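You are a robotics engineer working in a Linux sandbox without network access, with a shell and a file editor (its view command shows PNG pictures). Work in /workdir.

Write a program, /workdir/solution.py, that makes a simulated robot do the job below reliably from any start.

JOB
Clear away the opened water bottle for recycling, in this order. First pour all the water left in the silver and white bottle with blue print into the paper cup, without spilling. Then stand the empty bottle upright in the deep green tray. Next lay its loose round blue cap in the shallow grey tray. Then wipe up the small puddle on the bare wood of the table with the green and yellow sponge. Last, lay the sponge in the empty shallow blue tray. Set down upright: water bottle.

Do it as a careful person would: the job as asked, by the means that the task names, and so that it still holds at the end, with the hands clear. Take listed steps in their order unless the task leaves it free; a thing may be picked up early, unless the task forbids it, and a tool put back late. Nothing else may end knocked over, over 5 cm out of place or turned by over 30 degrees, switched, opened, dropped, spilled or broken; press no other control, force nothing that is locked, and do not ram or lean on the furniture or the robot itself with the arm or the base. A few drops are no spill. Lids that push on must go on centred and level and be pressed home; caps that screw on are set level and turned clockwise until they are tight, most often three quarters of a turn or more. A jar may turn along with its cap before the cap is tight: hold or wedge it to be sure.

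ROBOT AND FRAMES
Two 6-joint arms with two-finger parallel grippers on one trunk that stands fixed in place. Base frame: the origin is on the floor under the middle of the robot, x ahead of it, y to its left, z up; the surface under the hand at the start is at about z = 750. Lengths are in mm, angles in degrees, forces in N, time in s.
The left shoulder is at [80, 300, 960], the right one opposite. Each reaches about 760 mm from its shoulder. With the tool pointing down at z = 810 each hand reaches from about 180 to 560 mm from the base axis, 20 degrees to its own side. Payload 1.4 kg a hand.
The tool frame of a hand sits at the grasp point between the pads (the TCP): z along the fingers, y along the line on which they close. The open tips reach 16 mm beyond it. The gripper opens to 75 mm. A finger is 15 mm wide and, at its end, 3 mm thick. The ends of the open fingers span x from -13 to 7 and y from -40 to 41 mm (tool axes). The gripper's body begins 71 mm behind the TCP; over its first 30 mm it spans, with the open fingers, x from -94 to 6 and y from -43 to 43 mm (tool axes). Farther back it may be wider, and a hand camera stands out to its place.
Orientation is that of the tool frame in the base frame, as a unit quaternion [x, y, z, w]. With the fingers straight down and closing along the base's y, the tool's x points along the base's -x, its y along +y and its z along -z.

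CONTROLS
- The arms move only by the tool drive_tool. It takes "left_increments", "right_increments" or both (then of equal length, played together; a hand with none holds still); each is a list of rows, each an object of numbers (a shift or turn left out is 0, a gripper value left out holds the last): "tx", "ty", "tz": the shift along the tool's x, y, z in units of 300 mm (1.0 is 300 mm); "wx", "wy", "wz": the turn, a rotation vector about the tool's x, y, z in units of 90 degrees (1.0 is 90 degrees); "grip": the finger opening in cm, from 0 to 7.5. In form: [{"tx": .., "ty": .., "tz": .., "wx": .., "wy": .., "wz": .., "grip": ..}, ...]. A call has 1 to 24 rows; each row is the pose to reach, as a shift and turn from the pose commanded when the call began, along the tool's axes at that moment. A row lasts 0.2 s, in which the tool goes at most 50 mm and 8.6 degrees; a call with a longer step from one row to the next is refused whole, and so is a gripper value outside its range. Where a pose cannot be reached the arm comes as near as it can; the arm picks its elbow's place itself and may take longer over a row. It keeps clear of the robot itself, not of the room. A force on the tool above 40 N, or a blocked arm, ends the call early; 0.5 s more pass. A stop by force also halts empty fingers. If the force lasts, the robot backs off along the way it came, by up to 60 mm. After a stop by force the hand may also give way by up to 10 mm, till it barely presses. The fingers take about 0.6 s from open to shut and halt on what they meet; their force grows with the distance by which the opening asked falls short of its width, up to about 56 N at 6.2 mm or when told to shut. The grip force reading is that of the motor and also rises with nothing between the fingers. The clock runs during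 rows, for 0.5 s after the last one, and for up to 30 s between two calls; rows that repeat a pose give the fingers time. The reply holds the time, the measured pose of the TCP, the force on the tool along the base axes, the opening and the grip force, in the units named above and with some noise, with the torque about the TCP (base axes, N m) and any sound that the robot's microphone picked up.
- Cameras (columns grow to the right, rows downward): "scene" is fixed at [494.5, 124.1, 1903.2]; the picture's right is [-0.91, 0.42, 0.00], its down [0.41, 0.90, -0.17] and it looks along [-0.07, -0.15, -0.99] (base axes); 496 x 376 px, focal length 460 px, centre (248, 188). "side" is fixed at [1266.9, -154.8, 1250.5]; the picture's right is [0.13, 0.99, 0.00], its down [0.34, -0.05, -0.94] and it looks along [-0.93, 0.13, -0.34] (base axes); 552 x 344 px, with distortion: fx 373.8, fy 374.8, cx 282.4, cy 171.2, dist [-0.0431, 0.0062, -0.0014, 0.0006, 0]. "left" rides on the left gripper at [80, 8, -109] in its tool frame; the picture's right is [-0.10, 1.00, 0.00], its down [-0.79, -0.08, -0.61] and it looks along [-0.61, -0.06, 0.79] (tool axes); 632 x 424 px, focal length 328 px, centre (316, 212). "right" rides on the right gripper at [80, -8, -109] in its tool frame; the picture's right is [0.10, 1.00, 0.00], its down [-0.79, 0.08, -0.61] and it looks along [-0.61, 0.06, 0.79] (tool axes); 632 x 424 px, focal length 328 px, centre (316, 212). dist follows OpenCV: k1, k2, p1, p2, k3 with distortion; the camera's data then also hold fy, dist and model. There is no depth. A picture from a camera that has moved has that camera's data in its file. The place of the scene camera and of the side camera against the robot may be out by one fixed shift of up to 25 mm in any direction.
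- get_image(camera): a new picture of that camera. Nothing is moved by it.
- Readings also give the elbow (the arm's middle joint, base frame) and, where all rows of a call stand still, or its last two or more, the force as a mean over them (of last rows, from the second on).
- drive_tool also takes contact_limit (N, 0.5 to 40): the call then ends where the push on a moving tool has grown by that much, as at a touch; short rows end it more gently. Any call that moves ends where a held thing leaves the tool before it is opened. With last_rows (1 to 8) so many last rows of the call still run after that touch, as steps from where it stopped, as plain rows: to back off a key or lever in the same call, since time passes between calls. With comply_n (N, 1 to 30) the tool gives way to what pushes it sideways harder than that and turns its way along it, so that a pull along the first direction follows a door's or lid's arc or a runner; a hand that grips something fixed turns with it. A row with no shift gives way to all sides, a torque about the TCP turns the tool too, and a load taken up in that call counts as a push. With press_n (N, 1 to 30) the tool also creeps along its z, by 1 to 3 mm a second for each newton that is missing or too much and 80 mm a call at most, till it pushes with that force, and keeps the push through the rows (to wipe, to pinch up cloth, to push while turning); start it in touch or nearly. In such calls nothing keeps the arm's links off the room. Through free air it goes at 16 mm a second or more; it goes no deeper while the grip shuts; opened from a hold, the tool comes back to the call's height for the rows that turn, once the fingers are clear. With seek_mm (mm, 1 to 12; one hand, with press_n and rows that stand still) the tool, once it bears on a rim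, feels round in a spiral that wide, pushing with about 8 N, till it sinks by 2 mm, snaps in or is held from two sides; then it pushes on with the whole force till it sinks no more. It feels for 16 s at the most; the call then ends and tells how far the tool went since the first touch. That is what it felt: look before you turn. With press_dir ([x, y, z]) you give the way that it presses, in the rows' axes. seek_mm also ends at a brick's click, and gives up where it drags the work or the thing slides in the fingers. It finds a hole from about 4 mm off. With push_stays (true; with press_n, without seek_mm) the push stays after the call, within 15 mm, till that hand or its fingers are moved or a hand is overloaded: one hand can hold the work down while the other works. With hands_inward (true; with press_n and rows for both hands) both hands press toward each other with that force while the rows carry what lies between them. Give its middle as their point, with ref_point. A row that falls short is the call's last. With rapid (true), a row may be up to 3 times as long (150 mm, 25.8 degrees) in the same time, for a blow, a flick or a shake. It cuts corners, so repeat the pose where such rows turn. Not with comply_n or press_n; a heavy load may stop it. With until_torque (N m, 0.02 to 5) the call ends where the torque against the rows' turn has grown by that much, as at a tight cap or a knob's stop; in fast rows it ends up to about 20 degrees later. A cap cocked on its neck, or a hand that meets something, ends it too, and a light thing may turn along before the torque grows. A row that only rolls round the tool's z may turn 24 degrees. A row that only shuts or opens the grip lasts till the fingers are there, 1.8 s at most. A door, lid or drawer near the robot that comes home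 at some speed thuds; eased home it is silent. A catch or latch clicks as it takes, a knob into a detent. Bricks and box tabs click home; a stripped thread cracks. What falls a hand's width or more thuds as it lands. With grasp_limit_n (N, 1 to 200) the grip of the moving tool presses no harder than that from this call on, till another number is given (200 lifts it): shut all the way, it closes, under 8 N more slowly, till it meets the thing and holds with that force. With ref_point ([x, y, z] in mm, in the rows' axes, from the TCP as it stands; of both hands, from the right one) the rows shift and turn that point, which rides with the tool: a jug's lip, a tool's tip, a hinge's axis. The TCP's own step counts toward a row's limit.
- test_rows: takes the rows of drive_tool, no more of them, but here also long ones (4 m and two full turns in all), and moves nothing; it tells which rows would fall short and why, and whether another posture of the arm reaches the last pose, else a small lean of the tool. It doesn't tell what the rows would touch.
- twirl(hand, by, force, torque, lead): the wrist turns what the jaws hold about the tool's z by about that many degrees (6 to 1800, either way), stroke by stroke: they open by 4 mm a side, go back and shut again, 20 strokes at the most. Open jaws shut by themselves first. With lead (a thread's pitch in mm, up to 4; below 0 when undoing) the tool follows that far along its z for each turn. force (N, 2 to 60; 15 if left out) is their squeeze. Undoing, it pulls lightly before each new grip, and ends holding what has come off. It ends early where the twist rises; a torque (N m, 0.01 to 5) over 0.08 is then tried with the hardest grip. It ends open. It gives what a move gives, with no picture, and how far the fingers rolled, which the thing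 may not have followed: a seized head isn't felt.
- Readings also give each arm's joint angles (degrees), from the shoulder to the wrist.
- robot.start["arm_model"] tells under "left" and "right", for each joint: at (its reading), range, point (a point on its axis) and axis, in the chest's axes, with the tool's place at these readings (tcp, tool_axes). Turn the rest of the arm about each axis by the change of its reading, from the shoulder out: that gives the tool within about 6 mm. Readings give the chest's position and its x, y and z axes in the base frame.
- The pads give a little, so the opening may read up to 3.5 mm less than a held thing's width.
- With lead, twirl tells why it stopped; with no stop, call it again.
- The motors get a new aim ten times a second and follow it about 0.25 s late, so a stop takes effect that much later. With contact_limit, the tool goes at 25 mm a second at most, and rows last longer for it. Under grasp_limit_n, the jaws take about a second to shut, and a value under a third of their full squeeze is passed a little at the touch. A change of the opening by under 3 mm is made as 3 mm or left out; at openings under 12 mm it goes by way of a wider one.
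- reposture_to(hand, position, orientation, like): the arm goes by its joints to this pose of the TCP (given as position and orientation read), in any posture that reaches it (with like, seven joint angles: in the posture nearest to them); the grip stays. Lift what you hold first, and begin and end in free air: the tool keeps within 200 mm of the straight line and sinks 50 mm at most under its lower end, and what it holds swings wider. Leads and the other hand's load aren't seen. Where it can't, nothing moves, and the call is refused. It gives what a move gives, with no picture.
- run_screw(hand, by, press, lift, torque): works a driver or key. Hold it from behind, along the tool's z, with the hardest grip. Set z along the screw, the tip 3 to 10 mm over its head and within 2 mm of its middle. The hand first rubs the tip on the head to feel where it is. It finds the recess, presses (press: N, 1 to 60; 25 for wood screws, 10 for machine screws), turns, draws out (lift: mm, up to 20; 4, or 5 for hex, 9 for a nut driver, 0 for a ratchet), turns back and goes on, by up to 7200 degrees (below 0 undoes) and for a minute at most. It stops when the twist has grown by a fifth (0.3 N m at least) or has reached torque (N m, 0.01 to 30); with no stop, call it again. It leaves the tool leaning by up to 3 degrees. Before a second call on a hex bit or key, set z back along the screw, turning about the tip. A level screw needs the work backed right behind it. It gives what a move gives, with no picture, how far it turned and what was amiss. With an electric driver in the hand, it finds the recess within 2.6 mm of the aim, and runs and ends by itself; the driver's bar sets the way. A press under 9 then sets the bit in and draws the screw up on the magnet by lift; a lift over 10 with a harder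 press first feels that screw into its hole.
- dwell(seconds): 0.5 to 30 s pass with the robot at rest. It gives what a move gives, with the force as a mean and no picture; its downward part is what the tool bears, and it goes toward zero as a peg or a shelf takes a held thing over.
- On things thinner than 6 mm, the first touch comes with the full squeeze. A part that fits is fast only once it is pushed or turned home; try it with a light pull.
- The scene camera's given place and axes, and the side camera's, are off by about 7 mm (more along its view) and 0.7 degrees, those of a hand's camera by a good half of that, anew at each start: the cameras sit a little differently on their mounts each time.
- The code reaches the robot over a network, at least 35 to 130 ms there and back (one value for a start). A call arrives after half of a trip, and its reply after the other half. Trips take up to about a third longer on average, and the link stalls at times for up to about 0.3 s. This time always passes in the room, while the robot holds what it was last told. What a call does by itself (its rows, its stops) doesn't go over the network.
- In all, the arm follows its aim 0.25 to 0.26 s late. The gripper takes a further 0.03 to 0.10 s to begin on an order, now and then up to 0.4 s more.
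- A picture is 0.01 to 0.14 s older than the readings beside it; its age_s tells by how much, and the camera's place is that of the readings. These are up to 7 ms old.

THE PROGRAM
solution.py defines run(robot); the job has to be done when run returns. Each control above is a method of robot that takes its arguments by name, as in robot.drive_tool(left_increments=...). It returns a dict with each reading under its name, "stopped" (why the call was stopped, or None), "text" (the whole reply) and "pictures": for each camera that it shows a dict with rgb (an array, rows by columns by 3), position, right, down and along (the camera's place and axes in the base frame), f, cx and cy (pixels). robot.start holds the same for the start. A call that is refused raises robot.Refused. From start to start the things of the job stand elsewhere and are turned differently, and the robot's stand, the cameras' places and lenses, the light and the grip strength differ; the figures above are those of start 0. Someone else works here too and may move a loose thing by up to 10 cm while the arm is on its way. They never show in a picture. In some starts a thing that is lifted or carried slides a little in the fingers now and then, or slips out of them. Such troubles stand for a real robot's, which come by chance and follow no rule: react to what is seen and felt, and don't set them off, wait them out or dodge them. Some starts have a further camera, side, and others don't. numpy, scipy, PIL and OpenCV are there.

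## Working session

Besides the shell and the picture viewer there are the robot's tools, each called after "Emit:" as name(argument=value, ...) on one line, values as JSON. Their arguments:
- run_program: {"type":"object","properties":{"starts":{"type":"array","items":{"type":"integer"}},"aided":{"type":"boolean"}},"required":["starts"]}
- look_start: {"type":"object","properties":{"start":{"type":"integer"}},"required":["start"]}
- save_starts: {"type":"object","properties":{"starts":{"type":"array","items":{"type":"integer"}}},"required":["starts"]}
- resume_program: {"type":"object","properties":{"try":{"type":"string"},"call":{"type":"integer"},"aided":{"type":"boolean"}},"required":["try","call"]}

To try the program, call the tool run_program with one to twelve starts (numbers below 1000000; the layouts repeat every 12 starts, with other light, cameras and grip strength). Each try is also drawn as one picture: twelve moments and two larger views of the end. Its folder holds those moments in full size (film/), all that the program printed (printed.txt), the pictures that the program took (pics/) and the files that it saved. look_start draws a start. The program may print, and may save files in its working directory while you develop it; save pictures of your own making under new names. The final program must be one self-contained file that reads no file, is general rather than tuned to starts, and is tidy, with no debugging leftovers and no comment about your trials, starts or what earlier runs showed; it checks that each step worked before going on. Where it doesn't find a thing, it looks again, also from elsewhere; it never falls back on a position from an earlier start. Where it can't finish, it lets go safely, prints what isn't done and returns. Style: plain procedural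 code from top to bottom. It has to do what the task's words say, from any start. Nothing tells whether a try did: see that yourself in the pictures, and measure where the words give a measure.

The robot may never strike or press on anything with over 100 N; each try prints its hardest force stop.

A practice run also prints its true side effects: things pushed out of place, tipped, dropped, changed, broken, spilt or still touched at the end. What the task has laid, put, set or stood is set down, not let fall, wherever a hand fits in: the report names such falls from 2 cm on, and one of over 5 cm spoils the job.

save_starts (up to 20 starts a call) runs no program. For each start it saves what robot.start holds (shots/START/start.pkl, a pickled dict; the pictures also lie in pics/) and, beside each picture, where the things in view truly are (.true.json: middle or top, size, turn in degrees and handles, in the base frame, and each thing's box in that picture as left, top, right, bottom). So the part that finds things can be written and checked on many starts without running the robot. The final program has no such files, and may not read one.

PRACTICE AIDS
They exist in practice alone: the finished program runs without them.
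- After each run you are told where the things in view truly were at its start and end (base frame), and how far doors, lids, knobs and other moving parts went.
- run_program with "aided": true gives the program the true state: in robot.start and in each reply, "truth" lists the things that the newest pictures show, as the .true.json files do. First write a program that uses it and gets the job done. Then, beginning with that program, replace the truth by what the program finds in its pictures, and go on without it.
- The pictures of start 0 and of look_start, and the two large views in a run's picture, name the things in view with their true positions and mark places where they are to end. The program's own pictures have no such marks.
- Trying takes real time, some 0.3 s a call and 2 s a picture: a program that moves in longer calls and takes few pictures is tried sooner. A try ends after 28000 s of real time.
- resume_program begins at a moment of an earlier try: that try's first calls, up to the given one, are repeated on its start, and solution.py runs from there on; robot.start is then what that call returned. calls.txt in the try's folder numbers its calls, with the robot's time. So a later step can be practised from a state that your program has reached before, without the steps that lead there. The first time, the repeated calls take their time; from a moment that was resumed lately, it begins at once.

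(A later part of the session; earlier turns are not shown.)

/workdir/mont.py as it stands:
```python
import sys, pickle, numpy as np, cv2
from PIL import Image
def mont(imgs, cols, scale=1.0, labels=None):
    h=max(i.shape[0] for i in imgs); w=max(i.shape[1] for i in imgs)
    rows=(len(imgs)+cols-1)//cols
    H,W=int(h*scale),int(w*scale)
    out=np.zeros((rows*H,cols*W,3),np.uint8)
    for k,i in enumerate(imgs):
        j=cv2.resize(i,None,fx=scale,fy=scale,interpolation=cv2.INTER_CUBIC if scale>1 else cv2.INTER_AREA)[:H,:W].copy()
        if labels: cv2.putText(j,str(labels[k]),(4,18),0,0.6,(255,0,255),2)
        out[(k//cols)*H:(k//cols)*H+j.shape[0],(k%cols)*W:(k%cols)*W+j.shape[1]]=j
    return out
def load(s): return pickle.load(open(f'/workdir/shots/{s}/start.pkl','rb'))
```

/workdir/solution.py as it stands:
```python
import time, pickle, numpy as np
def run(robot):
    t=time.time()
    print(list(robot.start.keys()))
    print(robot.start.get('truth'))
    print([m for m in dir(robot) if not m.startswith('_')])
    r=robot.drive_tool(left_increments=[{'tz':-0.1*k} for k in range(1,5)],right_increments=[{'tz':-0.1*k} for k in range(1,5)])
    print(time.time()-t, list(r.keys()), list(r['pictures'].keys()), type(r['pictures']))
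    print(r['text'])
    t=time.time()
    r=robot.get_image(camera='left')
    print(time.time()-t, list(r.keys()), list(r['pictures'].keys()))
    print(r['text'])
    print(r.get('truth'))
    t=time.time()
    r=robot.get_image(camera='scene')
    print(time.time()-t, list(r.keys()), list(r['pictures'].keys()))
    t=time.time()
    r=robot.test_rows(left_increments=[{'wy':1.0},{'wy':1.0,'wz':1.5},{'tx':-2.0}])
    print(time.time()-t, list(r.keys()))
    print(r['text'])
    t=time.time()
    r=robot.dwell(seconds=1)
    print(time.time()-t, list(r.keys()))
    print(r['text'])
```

```bash
cd /workdir && ls -R runs | head -50; cut -c1-400 runs/002_start0/printed.txt | head -60; cat runs/002_start0/calls.txt
```

```text
runs:
002_start0

runs/002_start0:
calls.txt
film
film.png
pics
printed.txt
solution.py

runs/002_start0/film:
00_0s.png
01_0s.png
02_0s.png
03_2s.png
04_2s.png
05_2s.png
06_2s.png
07_2s.png
08_2s.png
09_3s.png
10_3s.png
11_3s.png

runs/002_start0/pics:
000_left.json
000_left.png
000_right.json
000_right.png
000_scene.json
000_scene.png
000_side.json
000_side.png
002_left.json
002_left.png
003_scene.json
003_scene.png
['stopped', 'text', 'time_s', 'left_position', 'left_orientation', 'left_wrist_force', 'left_torque', 'left_grip_width', 'left_finger_force', 'left_joint angles', 'left_elbow', 'right_position', 'right_orientation', 'right_wrist_force', 'right_torque', 'right_grip_width', 'right_finger_force', 'right_joint angles', 'right_elbow', 'chest position', 'chest axes', 'truth', 'pictures', 'arm_model']
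[{'name': 'water can', 'centre': [579.0, 146.0, 840.0], 'size': [63.0, 62.0, 180.0], 'yaw': -147.0, 'tilt': 0, 'foot_top_z': [750.0, 930.0]}, {'name': 'paper cup', 'centre': [475.0, 46.0, 806.0], 'size': [90.0, 88.0, 112.0], 'yaw': -175.0, 'tilt': 0, 'foot_top_z': [750.0, 862.0]}, {'name': 'green dice tray', 'top': [531.0, 292.0, 752.0], 'size': [144.0, 144.0], 'yaw': -11.0}, {'name': 'water can c
['Refused', 'start']
0.5455207824707031 ['stopped', 'text', 'time_s', 'left_position', 'left_orientation', 'left_wrist_force', 'left_torque', 'left_grip_width', 'left_finger_force', 'left_joint angles', 'left_elbow', 'right_position', 'right_orientation', 'right_wrist_force', 'right_torque', 'right_grip_width', 'right_finger_force', 'right_joint angles', 'right_elbow', "left joints allow a turn about the tool's z of",
time_s: 1.4
left_position: [393.0, 298.1, 1002.3]
left_orientation: [0.005, 1.0, -0.003, -0.011]
left_wrist_force: [-1.9, 0.7, -3.8]
left_torque: [-0.01, -0.03, 0.03]
left_grip_width: 75.0
left_finger_force: 0.0
left_joint angles: [0.2, 25.6, 0.0, 68.3, 87.4, 89.6, -0.4]
left_elbow: [194.1, 300.1, 1198.1]
right_position: [397.2, -297.9, 1001.9]
right_orientation: [-0.004, 1.0, 0.004, 0.002]
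right_wrist_force: [-1.9, 0.3, -2.5]
right_torque: [-0.01, -0.06, -0.01]
right_grip_width: 75.0
right_finger_force: 0.0
right_joint angles: [0.2, 25.1, 0.0, 68.8, 85.9, 89.6, -0.3]
right_elbow: [192.1, -300.1, 1199.1]
left joints allow a turn about the tool's z of: [0.0, 0.0]
right joints allow a turn about the tool's z of: [120.0, -120.0]
chest position: [-0.0, -0.1, 959.9]
chest axes: [[1.0, 0.0, 0.0], [0.0, 1.0, 0.0], [0.0, 0.0, 1.0]]
0.4768829345703125 ['stopped', 'text', 'taken', 'truth', 'pictures'] ['left']
taken
[{'name': 'water can', 'centre': [579.0, 146.0, 840.0], 'size': [63.0, 62.0, 180.0], 'yaw': -147.0, 'tilt': 0, 'foot_top_z': [750.0, 930.0]}, {'name': 'paper cup', 'centre': [475.0, 46.0, 806.0], 'size': [90.0, 88.0, 112.0], 'yaw': -175.0, 'tilt': 0, 'foot_top_z': [750.0, 862.0]}, {'name': 'green dice tray', 'top': [531.0, 292.0, 752.0], 'size': [144.0, 144.0], 'yaw': -11.0}, {'name': 'water can c
0.2981760501861572 ['stopped', 'text', 'taken', 'truth', 'pictures'] ['scene']
0.2238166332244873 ['stopped', 'text', 'left hand would fall short', 'truth', 'pictures']
left hand would fall short: row 1, 2, 3 (row 1: joint 4 at its end (1 is at the shoulder); short by 3.0 mm and 91.0 degrees; no clear posture reaches the last pose from here)
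0.4515554904937744 ['stopped', 'text', 'time_s', 'left_position', 'left_orientation', 'left_wrist_force', 'left_mean force', 'left_torque', 'left_grip_width', 'left_finger_force', 'left_joint angles', 'left_elbow', 'right_position', 'right_orientation', 'right_wrist_force', 'right_mean force', 'right_torque', 'right_grip_width', 'right_finger_force', 'right_joint angles', 'right_elbow', 'chest pos
time_s: 3.2
left_position: [393.2, 298.0, 1002.4]
left_orientation: [0.005, 1.0, -0.004, -0.011]
left_wrist_force: [-1.5, 0.2, -1.5]
left_mean force: [-0.73, -0.24, -1.99]
left_torque: [0.0, -0.03, 0.0]
left_grip_width: 75.0
left_finger_force: 0.1
left_joint angles: [0.2, 25.6, 0.0, 68.3, 87.4, 89.6, -0.4]
left_elbow: [194.1, 300.1, 1198.1]
right_position: [397.3, -298.0, 1002.0]
right_orientation: [-0.004, 1.0, 0.004, 0.002]
right_wrist_force: [-1.1, -0.4, -0.7]
right_mean force: [-1.88, 0.17, -1.53]
right_torque: [0.04, -0.07, 0.0]
right_grip_width: 75.0
right_finger_force: 0.1
right_joint angles: [0.2, 25.1, 0.0, 68.8, 85.9, 89.6, -0.3]
right_elbow: [192.1, -300.1, 1199.1]
chest position: [-0.0, -0.1, 959.9]
chest axes: [[1.0, 0.0, 0.0], [0.0, 1.0, 0.0], [0.0, 0.0, 1.0]]
1 1.4 s drive_tool
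2 1.4 s get_image
3 1.5 s get_image
4 1.6 s test_rows
5 3.2 s dwell
```

```bash
mkdir -p /workdir/dev && cd /workdir && cat > dev/kin.py <<'EOF'
import numpy as np
from scipy.spatial.transform import Rotation as Rot
SIDE={'left':1.0,'right':-1.0}
UPPER,FORE,KINK,LINK=264.0,252.2,13.77,74.0
WRIST=np.array([-44.0,0,-166.3])
LOW=np.array([-148,-88,2,-88,2,-118.0]); HIGH=np.array([173,118,175,88,178,118.0])
def turn(axis,deg):
    a=np.asarray(axis,float); return Rot.from_rotvec(a/np.linalg.norm(a)*np.radians(deg)).as_matrix()
def tool(yaw,pitch,roll=0):
    """fingers point along azimuth yaw, pitch below horizontal; camera underneath"""
    base=np.array([[0,0,1.],[0,1,0],[-1,0,0]])
    return turn([0,0,1],yaw)@turn([0,1,0],pitch)@base@turn([0,0,1],roll)
def joints(hand,p,R):
    s=SIDE[hand]
    w=p+R@WRIST-[60,300*s,960]
    az=np.arctan2(w[1],w[0]); out=np.array([np.cos(az),np.sin(az),0]); n=np.array([-out[1],out[0],0])
    z=R[:,2]
    t3=np.arctan2(z@out,z[2])%(2*np.pi)
    if t3>1.6*np.pi: t3-=2*np.pi
    link=out*np.sin(t3)+np.array([0,0,np.cos(t3)])
    j5=90+s*np.degrees(np.arcsin(np.clip(z@n,-1,1)))
    x0=np.cross(n,link)
    j6=s*np.degrees(np.arctan2(x0@R[:,1],x0@R[:,0]))
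    r,h=w@out-20-LINK*np.sin(t3),w[2]-LINK*np.cos(t3)
    d=np.hypot(r,h)
    c=(d*d-UPPER**2-FORE**2)/(2*UPPER*FORE)
    if abs(c)>1: return None
    bend=np.arccos(c)
    j2=np.degrees(np.arctan2(r,h)-np.arctan2(FORE*np.sin(bend),UPPER+FORE*np.cos(bend)))
    j3=np.degrees(bend)+KINK
    return np.array([-s*np.degrees(az),j2,j3,np.degrees(t3)-j2-j3,j5,j6])
def margin(hand,p,R):
    q=joints(hand,p,R)
    if q is None: return -99
    return min((q-LOW).min(),(HIGH-q).min(),q[2]-KINK-15)
def fk(model,q7):
    T=np.eye(4)
    for a,ax,pt,q in zip(model['at'],model['axis'],model['point'],q7):
        if np.linalg.norm(ax)==0: continue
        R=turn(ax,q-a); M=np.eye(4); M[:3,:3]=R; M[:3,3]=np.array(pt)-R@pt; T=T@M
    return T[:3,:3]@model['tcp']+T[:3,3]+[0,0,960],T[:3,:3]@np.array(model['tool_axes']).T
EOF
python3 -c "
import sys; sys.path.insert(0,'dev')
from kin import *; from mont import *
np.set_printoptions(precision=1,suppress=True,linewidth=200)
d=load(0); rng=np.random.default_rng(0)
for h in SIDE:
  for k in range(4):
    q=np.array([0,30,0,100,10,90,0])+rng.uniform(-40,40,7); q[2]=0
    p,R=fk(d['arm_model'][h],q); print(h,np.delete(q,2),joints(h,p,R))
print(tool(0,90))
im=load(4)['pictures']['side']['rgb'][100:300,120:540]
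im2=load(3)['pictures']['side']['rgb'][80:280,120:540]
im3=load(6)['pictures']['side']['rgb'][80:280,120:540]
x=mont([im,im2,im3],1,3.0); x=(255*(x/255.)**0.6).astype(np.uint8)
Image.fromarray(x).save('pics/t.png')
"
```

```text
left [ 11.   11.6  61.3  35.1 123.    8.5] [ 11.   11.6  61.3  35.1 123.    8.5]
left [ 18.4  33.5 125.3 -29.8 118.6 -37.3] [ 18.4  33.5 125.3 -29.8 118.6 -37.3]
left [ 18.4   4.1 103.3  -6.   83.8 -37.7] [ 18.4   4.1 103.3  -6.   83.8 -37.7]
left [-30.1  43.6 109.2   0.7 129.8  38.5] [-30.1  43.7 109.2   0.7 129.8  38.5]
right [ 14.8  42.   91.1 -19.2 107.7   2. ] [ 14.8  42.1  91.1 -19.2 107.7   2. ]
right [-15.2  28.9 134.7  -1.4  95.7 -14.3] [-15.2  28.9 134.7  -1.4  95.7 -14.2]
right [  7.5  17.  131.2 -11.8  99.9 -33.3] [  7.5  17.  131.2 -11.8  99.9 -33.3]
right [ 26.6  53.  130.1 -25.3  76.9 -28. ] [ 26.6  53.  130.1 -25.3  76.9 -28. ]
[[-1.  0.  0.]
 [ 0.  1.  0.]
 [-0.  0. -1.]]
```

```bash
cd /workdir && cat >> dev/kin.py <<'EOF'
def forward(hand,q):
    s=SIDE[hand]; az=-s*q[0]
    t=np.radians([q[1],q[1]+q[2]-KINK,q[1]+q[2]+q[3]]); L=np.array([UPPER,FORE,LINK])
    Z=turn([0,0,1],az)
    w=np.array([60,300*s,960])+Z@[20+L@np.sin(t),0,L@np.cos(t)]
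    R=Z@turn([0,1,0],np.degrees(t[2]))@turn([1,0,0],-s*(q[4]-90))@turn([0,0,1],-s*q[5])
    return w-R@WRIST,R
EOF
cat > dev/mot.py <<'EOF'
S={}
def note(r):
    if 'left_position' in r: S['now']=r
    if r.get('truth'): S.setdefault('truth',{}).update({t['name']:t for t in r['truth'] if 'centre' in t})
    return r
def pose(hand):
    r=S['now']; return np.array(r[hand+'_position']),Rot.from_quat(r[hand+'_orientation']).as_matrix()
def angle(A,B): return np.degrees(Rot.from_matrix(A.T@B).magnitude())
def line(a,b,mm=35,deg=7):
    n=int(max(1,np.ceil(np.linalg.norm(b[0]-a[0])/mm),np.ceil(angle(a[1],b[1])/deg)))
    w=Rot.from_matrix(a[1].T@b[1]).as_rotvec()
    return [(a[0]+(b[0]-a[0])*k/n,a[1]@Rot.from_rotvec(w*k/n).as_matrix()) for k in range(1,n+1)]
def play(hand,path,grip=None,**opt):
    ref=pose(hand)
    for i in range(0,len(path),24):
        rows=[]
        for p,R in path[i:i+24]:
            t=ref[1].T@(p-ref[0])/300; w=Rot.from_matrix(ref[1].T@R).as_rotvec()/(np.pi/2)
            row=dict(zip(('tx','ty','tz','wx','wy','wz'),map(float,[*t,*w])))
            if grip is not None: row['grip']=grip/10
            rows.append(row)
        r=note(S['robot'].drive_tool(**{hand+'_increments':rows},**opt))
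        ref=path[i:i+24][-1]
        if r['stopped']:
            print('STOP',hand,r['stopped']); return r
    return r
def go(hand,p,R,mm=35,deg=7,**opt):
    return play(hand,line(pose(hand),(np.array(p,float),R),mm,deg),**opt)
def swing(hand,p,R,mm=35,deg=7,**opt):
    a=pose(hand); qa=joints(hand,*a); qb=joints(hand,np.array(p,float),R)
    assert qb is not None and (qb>LOW).all() and (qb<HIGH).all(),(hand,p,qb)
    n=2
    while True:
        path=[forward(hand,qa+(qb-qa)*k/n) for k in range(n+1)]
        if all(np.linalg.norm(u[0]-v[0])<mm and angle(u[1],v[1])<deg for u,v in zip(path,path[1:])): break
        n+=1
    return play(hand,path[1:],**opt)
def snap(cam,tag):
    r=note(S['robot'].get_image(camera=cam)); pic=r['pictures'][cam]
    S.setdefault('log',[]).append((tag,cam,pic,{k:v for k,v in S['now'].items() if k not in('pictures','text')},dict(S.get('truth',{}))))
    return pic
def dump():
    import pickle; pickle.dump(S.get('log',[]),open('log.pkl','wb'))
def show(hand,p=None,R=None,tag=''):
    a=pose(hand); r=S['now']
    print(tag,hand,'t',r['time_s'],'pos',a[0].round(1),'err',None if p is None else (a[0]-p).round(1),None if R is None else np.degrees(Rot.from_matrix(a[1]@R.T).as_rotvec()).round(1),'F',r[hand+'_wrist_force'],'T',r[hand+'_torque'],'w',r[hand+'_grip_width'],r[hand+'_finger_force'],'q',r[hand+'_joint angles'])
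EOF
cat > dev/e1.py <<'EOF'
def run(robot):
    S['robot']=robot; note(robot.start)
    try: main()
    finally: dump()
def at(hand,p,R,tag,how=None):
    (how or swing)(hand,p,R); show(hand,np.array(p),R,tag); snap(hand,tag)
def main():
    for h in SIDE:
        snap(h,'start'); p,R=pose(h); go(h,p+[0,0,100],R)
    swing('left',[330,520,1020],tool(35,65)); swing('right',[330,-520,1020],tool(-35,65))
    snap('scene','parked'); snap('side','parked')
    at('left',[560,150,1050],tool(0,0),'lh')
    at('right',[560,-120,1060],tool(60,15),'view gripper side')
    snap('side','g'); snap('scene','g')
    go('left',[560,150,1050],tool(0,0,90)); snap('right','view gripper 90'); snap('side','g')
    go('left',[560,150,1050],tool(0,0,-90)); snap('right','view gripper -90'); snap('side','g')
    go('left',[560,150,1050],tool(0,0,0))
    swing('left',[330,520,1020],tool(35,65))
    T=S['truth']
    for k,(p,y,pi) in enumerate([([400,-300,980],0,90),([330,-300,980],0,90),([400,-300,880],0,90),([400,-300,880],45,90),([400,-300,880],-45,90),([400,-300,880],90,90),([400,-300,880],-90,90),([400,-300,880],0,90),([500,-250,880],0,90),([400,-200,950],20,70),([450,-200,830],0,90)]):
        at('right',p,tool(y,pi),f'r{k}')
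    at('right',[400,-300,980],tool(0,90),'r11')
    swing('right',[330,-520,1020],tool(-35,65))
    b=np.array(T['water can']['centre']); az=np.degrees(np.arctan2(b[1]-300,b[0]-60)); u=np.array([np.cos(np.radians(az)),np.sin(np.radians(az)),0])
    at('left',[400,300,990],tool(0,80),'l0')
    at('left',b-u*110+[0,0,170],tool(az,75),'l1')
    at('left',b-u*90+[0,0,140],tool(az,50),'l2')
    at('left',b-u*90+[0,0,60],tool(az,35),'l3')
    at('left',b-u*70+[0,0,30],tool(az,20),'l4',go)
    snap('side','l4'); snap('scene','l4')
EOF
cat > mk.sh <<'EOF'
#!/bin/bash
cd /workdir; cat dev/kin.py dev/mot.py "$@" > solution.py
EOF
chmod +x mk.sh; ./mk.sh dev/e1.py; python3 -c "
from solution import *
for h in SIDE:
    q=np.array([10,30,100,10,60,40.]); print(joints(h,*forward(h,q)))
"
```

```text
[ 10.  30. 100.  10.  60.  40.]
[ 10.  30. 100.  10.  60.  40.]
```

Emit:
run_program(starts=[0], aided=true)

```text
start 0: the program ran to its end; ended at 74 s after 61 calls; force stops 0; side effects: sponge was laid on the spill, not wiped over it; picture: runs/003_start0/film.png
truly, at the start (base frame, mm): water can middle [579.0, 146.0, 840.0], turned -147.0 degrees; paper cup middle [475.0, 46.0, 806.0], turned -175.0 degrees; green dice tray top [531.0, 292.0, 752.0], turned -11.0 degrees; water can cap middle [410.0, -100.0, 758.0], turned -90.0 degrees; grey plate tray top [599.0, -306.0, 752.0], turned -94.0 degrees; sponge middle [390.0, -242.0, 766.0]; blue card tray top [421.0, -358.0, 752.0], turned 177.0 degrees; blue card tray middle [421.0, -358.0, 755.0], turned 87.0 degrees; green dice tray middle [531.0, 292.0, 764.0], turned -101.0 degrees; grey plate tray middle [599.0, -306.0, 756.0], turned 176.0 degrees; round power plug middle [710.0, -235.0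, 755.0], turned 90.0 degrees; laminated guide board middle [707.0, 330.0, 752.0], turned 180.0 degrees; touchscreen wallet side button middle [681.0, -107.0, 757.0], slid to -0.0 (shut 0.0, open 0.0); white charging plug middle [711.0, -435.0, 754.0], turned 90.0 degrees; black touchscreen wallet middle [716.0, -137.0, 756.0], turned -169.0 degrees; chip card reader middle [700.0, -516.0, 771.0], turned -180.0 degrees
truly, at the end (base frame, mm): water can middle [579.0, 146.0, 840.0], turned -147.0 degrees; paper cup middle [475.0, 46.0, 806.0], turned -175.0 degrees; green dice tray top [531.0, 292.0, 752.0], turned -11.0 degrees; water can cap middle [410.0, -100.0, 758.0], turned -90.0 degrees; grey plate tray top [599.0, -306.0, 752.0], turned -94.0 degrees; sponge middle [390.0, -242.0, 766.0]; blue card tray top [421.0, -358.0, 752.0], turned 177.0 degrees; green dice tray middle [531.0, 292.0, 764.0], turned -101.0 degrees; laminated guide board middle [707.0, 330.0, 752.0], turned 180.0 degrees; blue card tray middle [421.0, -358.0, 755.0], turned 87.0 degrees; spray bottle middle [410.0, -775.0, 885.0], turned -90.0 degrees; touchscreen wallet side button middle [681.0, -107.0, 757.0], slid to -0.0 (shut 0.0, open 0.0); cased miner middle [840.0, 88.0, 772.0], turned -165.0 degrees; orange opening pick middle [727.0, -104.0, 751.0], turned 176.0 degrees; oblong blank backup plate middle [783.0, -48.0, 753.0], turned 143.0 degrees; clear usb dongle middle [758.0, -77.0, 755.0], turned 69.0 degrees
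truly, parts that move: touchscreen wallet side button slides from 0 (shut) to 0 (open) mm: -0 at the start, -0 to -0 on the way, -0 at the end; centre punch tip slides from 0 (shut) to 12 (open) mm: -0 at the start, -0 to -0 on the way, -0 at the end; cased miner fan turns from 0 (shut) to 360 (open) degrees: 0 at the start, 0 to 0 on the way, 0 at the end
0, 26.3, 0.0, 94.0, 59.0, 90.0, 0.4]
r3 right t 40.1 pos [ 401.5 -302.   875.5] err [ 1.5 -2.  -4.5] [-0.3  0.6 -0.8] F [3.0, -0.6, -0.3] T [-0.01, 0.01, -0.04] w 75.0 0.2 q [4.5, 26.4, 0.0, 96.1, 58.0, 90.2, -39.7]
r4 right t 43.4 pos [ 398.9 -297.2  876.5] err [-1.1  2.8 -3.5] [0.1 0.3 1.2] F [3.4, -1.4, 0.0] T [0.05, -0.01, 0.0] w 75.0 0.1 q [-4.3, 25.6, 0.0, 97.0, 57.6, 89.9, 39.4]
r5 right t 48.1 pos [ 399.6 -302.9  880.6] err [-0.4 -2.9  0.6] [-0.   0.  -0.8] F [4.4, 0.3, 0.3] T [0.07, 0.04, -0.02] w 75.0 0.0 q [6.9, 19.1, 0.0, 105.1, 55.7, 90.0, -82.3]
r6 right t 54.6 pos [ 399.9 -297.3  882.4] err [-0.1  2.7  2.4] [ 0.  -0.3  1.1] F [1.9, -0.3, -0.2] T [0.0, 0.01, 0.05] w 75.0 0.1 q [-6.9, 18.8, 0.0, 105.3, 55.5, 90.0, 82.0]
r7 right t 57.9 pos [ 400.1 -301.9  881.4] err [ 0.1 -1.9  1.4] [ 0.1 -0.6 -1.3] F [-4.8, -0.4, -0.8] T [0.0, -0.07, -0.07] w 75.0 0.1 q [-0.5, 27.1, 0.0, 93.5, 58.8, 89.9, 0.8]
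r8 right t 59.3 pos [ 499.5 -250.   882.3] err [-0.5  0.   2.3] [ 0.2 -0.6  0.5] F [-11.3, -2.5, -1.9] T [0.02, -0.01, 0.08] w 75.0 0.1 q [5.9, 53.2, 0.0, 49.5, 76.7, 89.9, 5.5]
r9 right t 61.0 pos [ 403.2 -199.2  944.9] err [ 3.2  0.8 -5.1] [-0.6  1.4 -0.3] F [7.2, 2.2, 2.0] T [-0.01, 0.1, -0.01] w 75.0 0.1 q [16.3, 11.6, 0.0, 99.4, 50.6, 89.0, -3.2]
r10 right t 62.5 pos [ 449.1 -196.5  833.9] err [-0.9  3.5  3.9] [ 0.6 -1.1  0.9] F [-2.2, 0.1, -0.8] T [0.04, 0.01, -0.01] w 75.0 0.0 q [13.4, 43.0, 0.0, 78.8, 56.9, 89.7, 12.5]
r11 right t 64.3 pos [ 399.7 -299.2  976.2] err [-0.3  0.8 -3.8] [-0.1  1.4 -0.5] F [-0.5, 0.9, -2.4] T [0.02, -0.02, -0.07] w 75.0 0.0 q [0.1, 26.5, 0.0, 72.9, 82.0, 90.0, 0.6]
l0 left t 68.4 pos [396.2 299.4 992.3] err [-3.8 -0.6  2.3] [-0.1 -0.4 -0.6] F [-5.9, -0.2, -3.1] T [-0.08, -0.01, -0.08] w 75.0 0.0 q [0.1, 14.0, 0.0, 85.1, 70.4, 89.9, -0.5]
l1 left t 70.1 pos [ 472.2  180.  1012.3] err [-1.3  2.7  2.3] [-0.   0.   0.2] F [-10.2, 4.1, -4.6] T [-0.01, -0.02, -0.08] w 75.0 0.0 q [16.2, 34.6, 0.0, 51.1, 79.4, 90.0, -0.2]
l2 left t 71.6 pos [497.6 170.9 975.3] err [ 4.9 -0.7 -4.7] [0.3 0.7 0.1] F [6.4, -1.7, 1.6] T [0.07, 0.15, -0.03] w 75.0 0.0 q [16.5, 14.8, 0.0, 94.9, 31.1, 90.2, 0.0]
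l3 left t 72.8 pos [491.8 171.  899. ] err [-0.9 -0.6 -1. ] [0.  0.3 0.1] F [4.7, -0.8, -1.5] T [0.01, 0.11, 0.05] w 75.0 0.0 q [16.7, 11.7, 0.0, 127.2, -13.7, 90.2, 0.1]
l4 left t 74.1 pos [513.  164.5 877.2] err [ 1.1 -1.4  7.2] [-0.3 -0.7  0.1] F [-0.2, 0.4, 2.3] T [0.03, 0.11, 0.0] w 75.0 0.0 q [16.8, 21.5, 0.0, 137.5, -49.7, 90.4, 0.2]
```

```bash
cd /workdir && cat >> mont.py <<'EOF'
def log(run): return pickle.load(open(f'/workdir/runs/{run}/log.pkl','rb'))
def gam(x,g=0.6): return (255*(x/255.)**g).astype(np.uint8)
EOF
ls runs/003_start0; python3 -c "
from mont import *
L=log('003_start0'); print([(i,l[0],l[1]) for i,l in enumerate(L)])
v=[l for l in L if l[0].startswith('view')]
g=[l for l in L if l[0]=='g']
ims=[gam(l[2]['rgb'][::-1,::-1],0.5) for l in v]+[gam(cv2.resize(l[2]['rgb'][20:232,200:516],None,fx=2,fy=2,interpolation=cv2.INTER_CUBIC),0.5) for l in g if l[1]=='side']
Image.fromarray(mont(ims,3,1.0)).save('pics/t.png')
"
```

```text
calls.txt
film
film.png
log.pkl
pics
printed.txt
solution.py
[(0, 'start', 'left'), (1, 'start', 'right'), (2, 'parked', 'scene'), (3, 'parked', 'side'), (4, 'lh', 'left'), (5, 'view gripper side', 'right'), (6, 'g', 'side'), (7, 'g', 'scene'), (8, 'view gripper 90', 'right'), (9, 'g', 'side'), (10, 'view gripper -90', 'right'), (11, 'g', 'side'), (12, 'r0', 'right'), (13, 'r1', 'right'), (14, 'r2', 'right'), (15, 'r3', 'right'), (16, 'r4', 'right'), (17, 'r5', 'right'), (18, 'r6', 'right'), (19, 'r7', 'right'), (20, 'r8', 'right'), (21, 'r9', 'right'), (22, 'r10', 'right'), (23, 'r11', 'right'), (24, 'l0', 'left'), (25, 'l1', 'left'), (26, 'l2', 'left'), (27, 'l3', 'left'), (28, 'l4', 'left'), (29, 'l4', 'side'), (30, 'l4', 'scene')]
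```

View /workdir/pics/t.png

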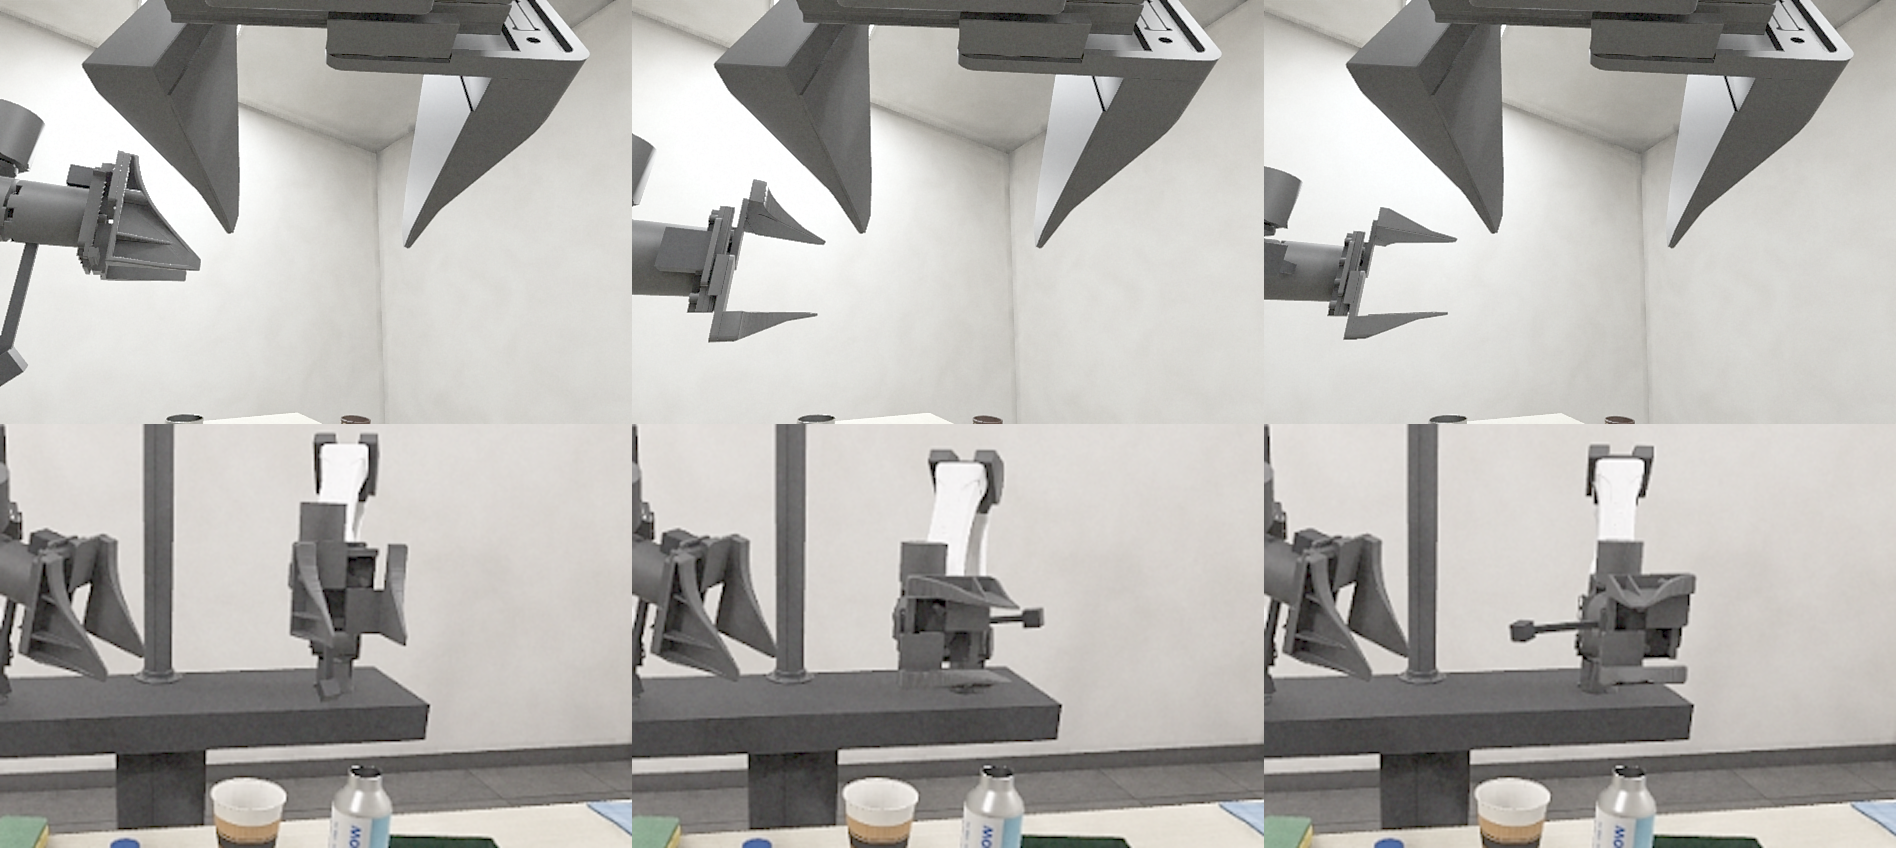

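```bash
cd /workdir && python3 -c "
from mont import *
L=log('003_start0')
ims=[L[i][2]['rgb'] for i in (24,25,26,27,28)]+[cv2.resize(L[29][2]['rgb'][100:312,236:552],None,fx=2,fy=2,interpolation=cv2.INTER_CUBIC)]
Image.fromarray(mont(ims,3,1.0)).save('pics/t.png')
"
```

```text
(no output)
```

View /workdir/pics/t.png

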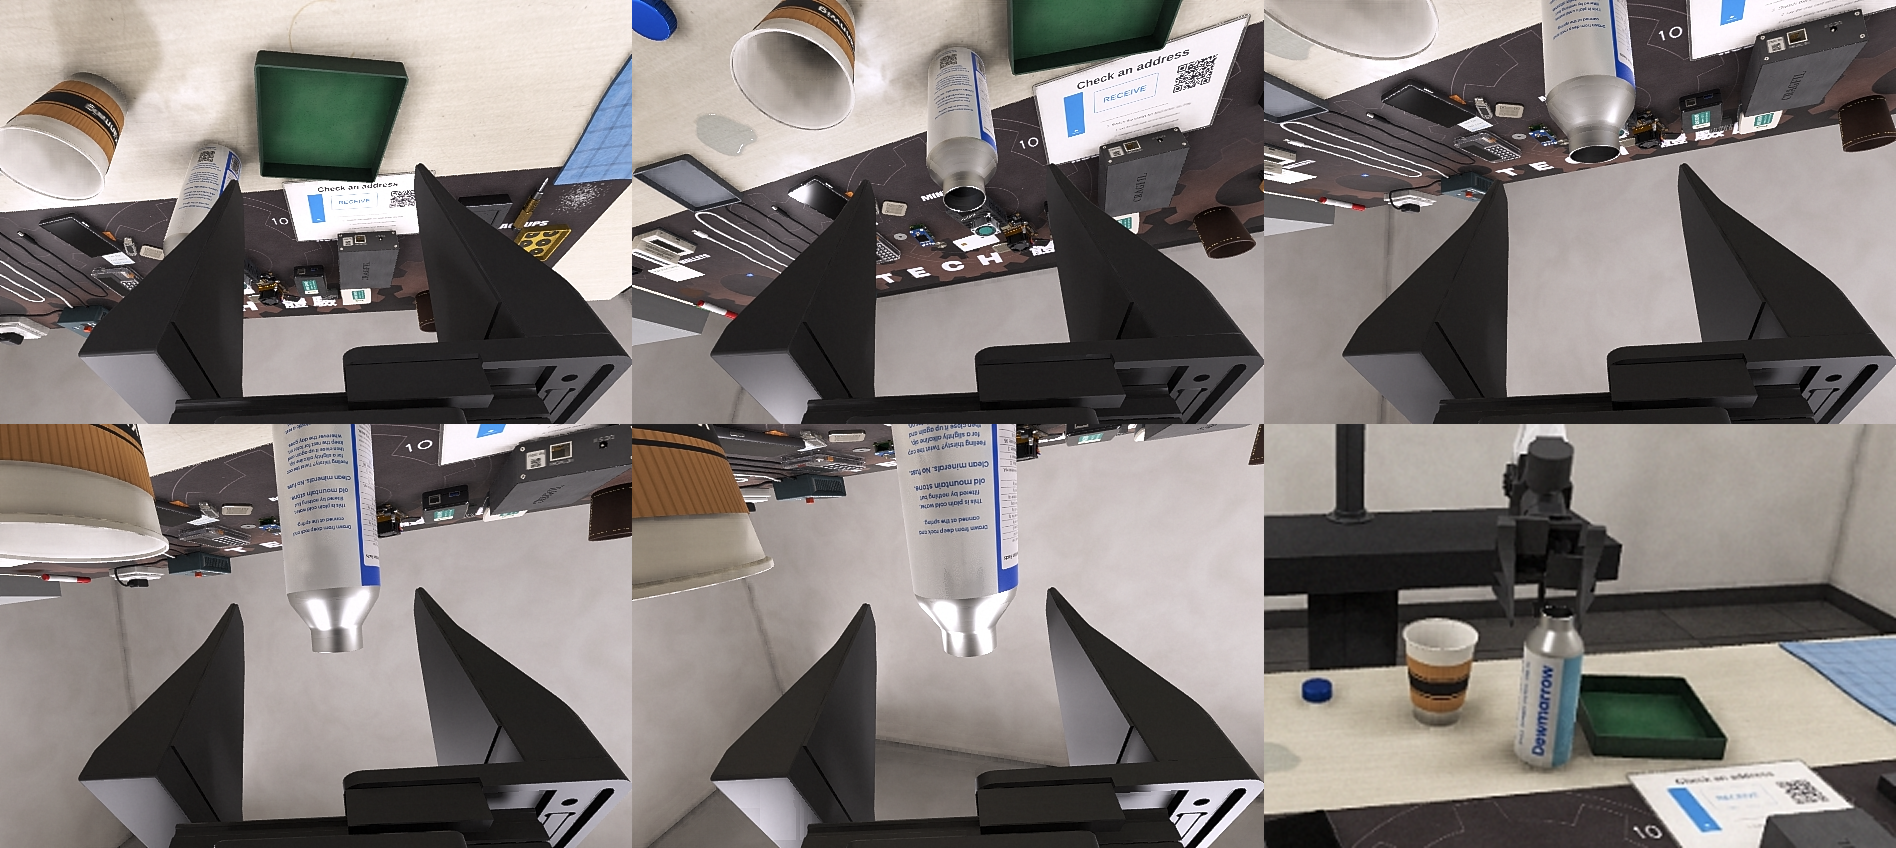

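```bash
cd /workdir && cat > dev/fit0.py <<'EOF'
import numpy as np, cv2
from scipy.spatial.transform import Rotation as Rot
from scipy.ndimage import map_coordinates, gaussian_filter
def camR(pic): 
    u,_,vt=np.linalg.svd(np.array([pic['right'],pic['down'],pic['along']]).T); return u@vt
def proj(pic,P,c=None,R=None):
    c=pic['position'] if c is None else c; R=camR(pic) if R is None else R
    q=(P-c)@R; return q[...,:2]/q[...,2:]*pic['f']+[pic['cx'],pic['cy']]-0.5
def ring(r,z,n=48):
    a=np.arange(n)*2*np.pi/n; return np.c_[r*np.cos(a),r*np.sin(a),np.full(n,z)]
def box(l,w,z,r):
    out=[]
    for k,(sx,sy) in enumerate([(1,1),(-1,1),(-1,-1),(1,-1)]):
        a=np.radians(90*k+np.linspace(0,90,5)); out.append(np.c_[sx*(l/2-r)+r*np.cos(a),sy*(w/2-r)+r*np.sin(a),np.full(5,z)])
    return np.vstack(out)
def place(P,xy,yaw):
    return P@Rot.from_euler('z',yaw,degrees=True).as_matrix().T+[xy[0],xy[1],750]
def models(T):
    M=[]
    for n,l,w,h in (('green dice tray',150,150,28),('grey plate tray',104,104,12.4),('blue card tray',76,104,10)):
        t=T[n]; M.append((n,place(np.vstack([box(l,w,0,5),box(l,w,h,5)]),t['centre'],t['yaw'])))
    t=T['sponge']; c=np.array(t['corners'])[:,:2]; e=[c[1]-c[0],c[2]-c[1]]; e=max(e,key=np.linalg.norm)
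    M.append(('sponge',place(np.vstack([box(90,60,1,7),box(90,60,31,7)]),t['centre'],np.degrees(np.arctan2(e[1],e[0])))))
    M.append(('cap',place(np.vstack([ring(19.8,0),ring(19.8,15.5)]),T['water can cap']['centre'],0)))
    M.append(('cup',place(np.vstack([ring(30,0),ring(44.7,111)]),T['paper cup']['centre'],0)))
    M.append(('bottle',place(np.vstack([ring(28,0),ring(31.2,5),ring(31.2,140)]),T['water can']['centre'],0)))
    M.append(('mouth',place(ring(16,180),T['water can']['centre'],0)))
    return M
def contour(uv,P,step=5):
    h=cv2.convexHull(uv.astype(np.float32),returnPoints=False)[:,0]
    a,b=uv[h],uv[np.roll(h,-1)]; L=np.linalg.norm(b-a,axis=1); cum=np.r_[0,np.cumsum(L)]
    s=np.linspace(0,cum[-1],int(min(400,max(24,cum[-1]/step))),endpoint=False); i=np.searchsorted(cum,s,'right')-1; f=((s-cum[i])/L[i])[:,None]
    t=(b-a)[i]/L[i,None]; n=np.c_[t[:,1],-t[:,0]]
    return P[h][i]*(1-f)+P[np.roll(h,-1)][i]*f,n
def finger_mask(pic):
    g=cv2.GaussianBlur(pic['rgb'],(0,0),1.5).max(2); m=np.zeros(g.shape,np.uint8)
    cv2.fillPoly(m,[np.array([[228,150],[255,170],[255,330],[385,330],[385,150],[430,150],[632,330],[632,424],[30,424],[30,350]])],1); return m>0
def fitcam(pic,M,c,R,ranges=(25,12,6,4,3,3),mask=True):
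    im=gaussian_filter(np.sqrt(pic['rgb']/255.),(0.8,0.8,0)); fm=finger_mask(pic) if mask else np.zeros(im.shape[:2],bool); H,W=fm.shape
    for rg in ranges:
        PP=[];NN=[]
        for n,P in M:
            if ((P-c)@R[:,2]).min()<30: continue
            p,nn=contour(proj(pic,P,c,R),P); PP.append(p);NN.append(nn)
        P=np.vstack(PP);N=np.vstack(NN);uv=proj(pic,P,c,R)
        ok=(uv[:,0]>3)&(uv[:,0]<W-4)&(uv[:,1]>3)&(uv[:,1]<H-4); P,N,uv=P[ok],N[ok],uv[ok]
        ok=~fm[uv[:,1].astype(int),uv[:,0].astype(int)]; P,N,uv=P[ok],N[ok],uv[ok]
        s=np.arange(-rg-1,rg+1.01,0.5); pts=uv[:,None]+s[None,:,None]*N[:,None]
        prof=np.stack([map_coordinates(im[...,k],[pts[...,1],pts[...,0]],order=1,mode='nearest') for k in range(3)],-1)
        g=np.linalg.norm(prof[:,2:]-prof[:,:-2],axis=2); s=s[1:-1]
        k=np.argmax(g*np.exp(-0.5*(s/rg)**2),1); tgt=uv+s[k,None]*N; w0=np.minimum(g.max(1)/0.06,1)
        for it in range(6):
            uv=proj(pic,P,c,R); r=((tgt-uv)*N).sum(1); J=[]
            for j in range(6):
                d=np.zeros(6); d[j]=1e-3
                J.append(((proj(pic,P,c+d[:3],Rot.from_rotvec(np.radians(d[3:])).as_matrix()@R)-uv)*N).sum(1)/1e-3)
            J=np.array(J).T; w=w0/(1+(r/(rg/4))**2)**2
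            d=np.linalg.solve(J.T@(J*w[:,None])+np.diag([.01]*3+[.02]*3)*rg,J.T@(w*r)); c=c+d[:3]; R=Rot.from_rotvec(np.radians(d[3:])).as_matrix()@R
    return c,R,np.median(abs(r)),len(r)
def draw(pic,M,c,R,col=(255,0,255),im=None,k=1):
    im=cv2.resize(pic['rgb'],None,fx=k,fy=k,interpolation=cv2.INTER_CUBIC) if im is None else im
    for n,P in M:
        if ((P-c)@R[:,2]).min()<30: continue
        h=cv2.convexHull(((proj(pic,P,c,R)+.5)*k-.5).astype(np.float32)); cv2.polylines(im,[(h*16).astype(np.int32)],True,col,1,cv2.LINE_AA,4)
    return im
EOF
cat > dev/camerr.py <<'EOF'
import sys; sys.path[:0]=['/workdir','/workdir/dev']
from mont import *; from fit0 import *
np.set_printoptions(precision=1,suppress=True,linewidth=200,floatmode='fixed')
L=log(sys.argv[1]); ims=[]
for i,(tag,cam,pic,now,T) in enumerate(L):
    if cam not in('left','right') or tag[0] not in 'rs' and tag not in('l0','l1'): continue
    M=models(L[-1][4]); c0,R0=pic['position'],camR(pic); c,R,res,n=fitcam(pic,M,c0,R0)
    p=np.array(now[cam+'_position']); Rt=Rot.from_quat(now[cam+'_orientation']).as_matrix()
    D=R@R0.T; w=np.degrees(Rot.from_matrix(D).as_rotvec())
    print(tag,cam,'dc',c-c0,'dtcp',c+D@(p-c0)-p,'rot',w,'tool',Rt.T@w,'res %.2f'%res,n,np.delete(now[cam+'_joint angles'],2))
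    ims.append(draw(pic,M,c,R,im=draw(pic,M,c0,R0,(0,255,255))))
Image.fromarray(mont(ims[:16],4,0.7)).save('pics/t.png')
EOF
python3 dev/camerr.py 003_start0
```

```text
start left dc [ -4.5  -5.9 -10.6] dtcp [ 2.5 -6.7 -5.2] rot [-0.6 -3.7  0.2] tool [ 0.6 -3.8 -0.2] res 0.43 114 [ 0.2 26.6 92.5 61.9 89.6 -0.4]
start right dc [-4.9  1.9 -1.2] dtcp [-6.3 -3.0 -2.4] rot [-1.1  0.8 -2.0] tool [1.1 0.8 2.0] res 0.50 247 [ 0.3 26.8 93.2 59.7 89.6 -0.2]
r0 right dc [-5.2  7.5  0.3] dtcp [-6.5  0.9 -1.0] rot [-1.9  0.8 -2.1] tool [1.9 0.8 2.1] res 0.51 263 [ 0.4 25.0 74.3 79.8 89.7 -0.7]
r1 right dc [-7.3  4.1 -2.6] dtcp [-8.1 -1.7 -3.4] rot [-1.7  0.5 -1.9] tool [1.6 0.5 2.0] res 0.52 229 [ 0.0 10.5 93.0 77.4 90.1  0.2]
r2 right dc [-5.1  2.1 -1.1] dtcp [-6.4 -2.7 -2.3] rot [-1.1  0.8 -2.0] tool [1.1 0.8 2.0] res 0.50 253 [ 0.0 26.3 94.0 59.0 90.0  0.4]
r3 right dc [ 3.6 41.4 12.5] dtcp [-0.4 16.0  0.3] rot [-11.1   3.4  -3.5] tool [ 5.5 10.1  3.6] res 0.56 182 [  4.5  26.4  96.1  58.0  90.2 -39.7]
r4 right dc [-20.4  14.3 -23.3] dtcp [-12.9   5.5 -14.2] rot [-2.8 -5.7 -3.2] tool [-1.9 -6.0  3.2] res 0.49 153 [-4.3 25.6 97.0 57.6 89.9 39.4]
r5 right dc [-22.2   1.5  -5.9] dtcp [-12.5  -2.8  -9.2] rot [-2.3 -2.2 -4.0] tool [2.2 2.3 4.0] res 0.60 232 [  6.9  19.1 105.1  55.7  90.0 -82.3]
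r6 right dc [ 2.8 16.0 -8.8] dtcp [-1.7  9.0 -3.6] rot [-3.6  0.8 -2.2] tool [ 0.8 -3.6  2.1] res 0.43 205 [ -6.9  18.8 105.3  55.5  90.0  82.0]
r7 right dc [-5.0  1.5 -1.4] dtcp [-6.3 -3.7 -2.5] rot [-1.1  0.7 -2.2] tool [1.1 0.7 2.2] res 0.51 262 [-0.5 27.1 93.5 58.8 89.9  0.8]
r8 right dc [ -3.5  35.7 -10.3] dtcp [ -3.9  16.1 -10.3] rot [-8.0  0.1 -3.1] tool [8.0 0.2 3.1] res 0.57 123 [ 5.9 53.2 49.5 76.7 89.9  5.5]
r9 right dc [-11.0   5.3  -6.6] dtcp [-8.8 -2.2 -7.7] rot [-1.5  0.0 -3.2] tool [2.3 0.5 2.6] res 0.50 239 [16.3 11.6 99.4 50.6 89.0 -3.2]
r10 right dc [-13.1  -3.7 -10.6] dtcp [-7.7 -3.3 -6.4] rot [ 1.1 -2.8 -1.1] tool [-1.0 -2.8  1.1] res 0.51 230 [13.4 43.0 78.8 56.9 89.7 12.5]
r11 right dc [-4.5  8.5  0.3] dtcp [-5.9  1.8 -0.9] rot [-2.1  0.8 -2.1] tool [2.0 0.8 2.1] res 0.48 249 [ 0.1 26.5 72.9 82.0 90.0  0.6]
l0 left dc [-2.9 -8.5 -4.2] dtcp [ 2.1 -8.1  1.6] rot [-0.1 -3.3  0.4] tool [ 0.0 -3.3 -0.4] res 0.26 193 [ 0.1 14.0 85.1 70.4 89.9 -0.5]
l1 left dc [22.0  6.3 11.2] dtcp [16.9  2.1  7.2] rot [-2.1  3.2 -0.6] tool [ 3.0  2.5 -0.2] res 1.50 307 [16.2 34.6 51.1 79.4 90.0 -0.2]
```

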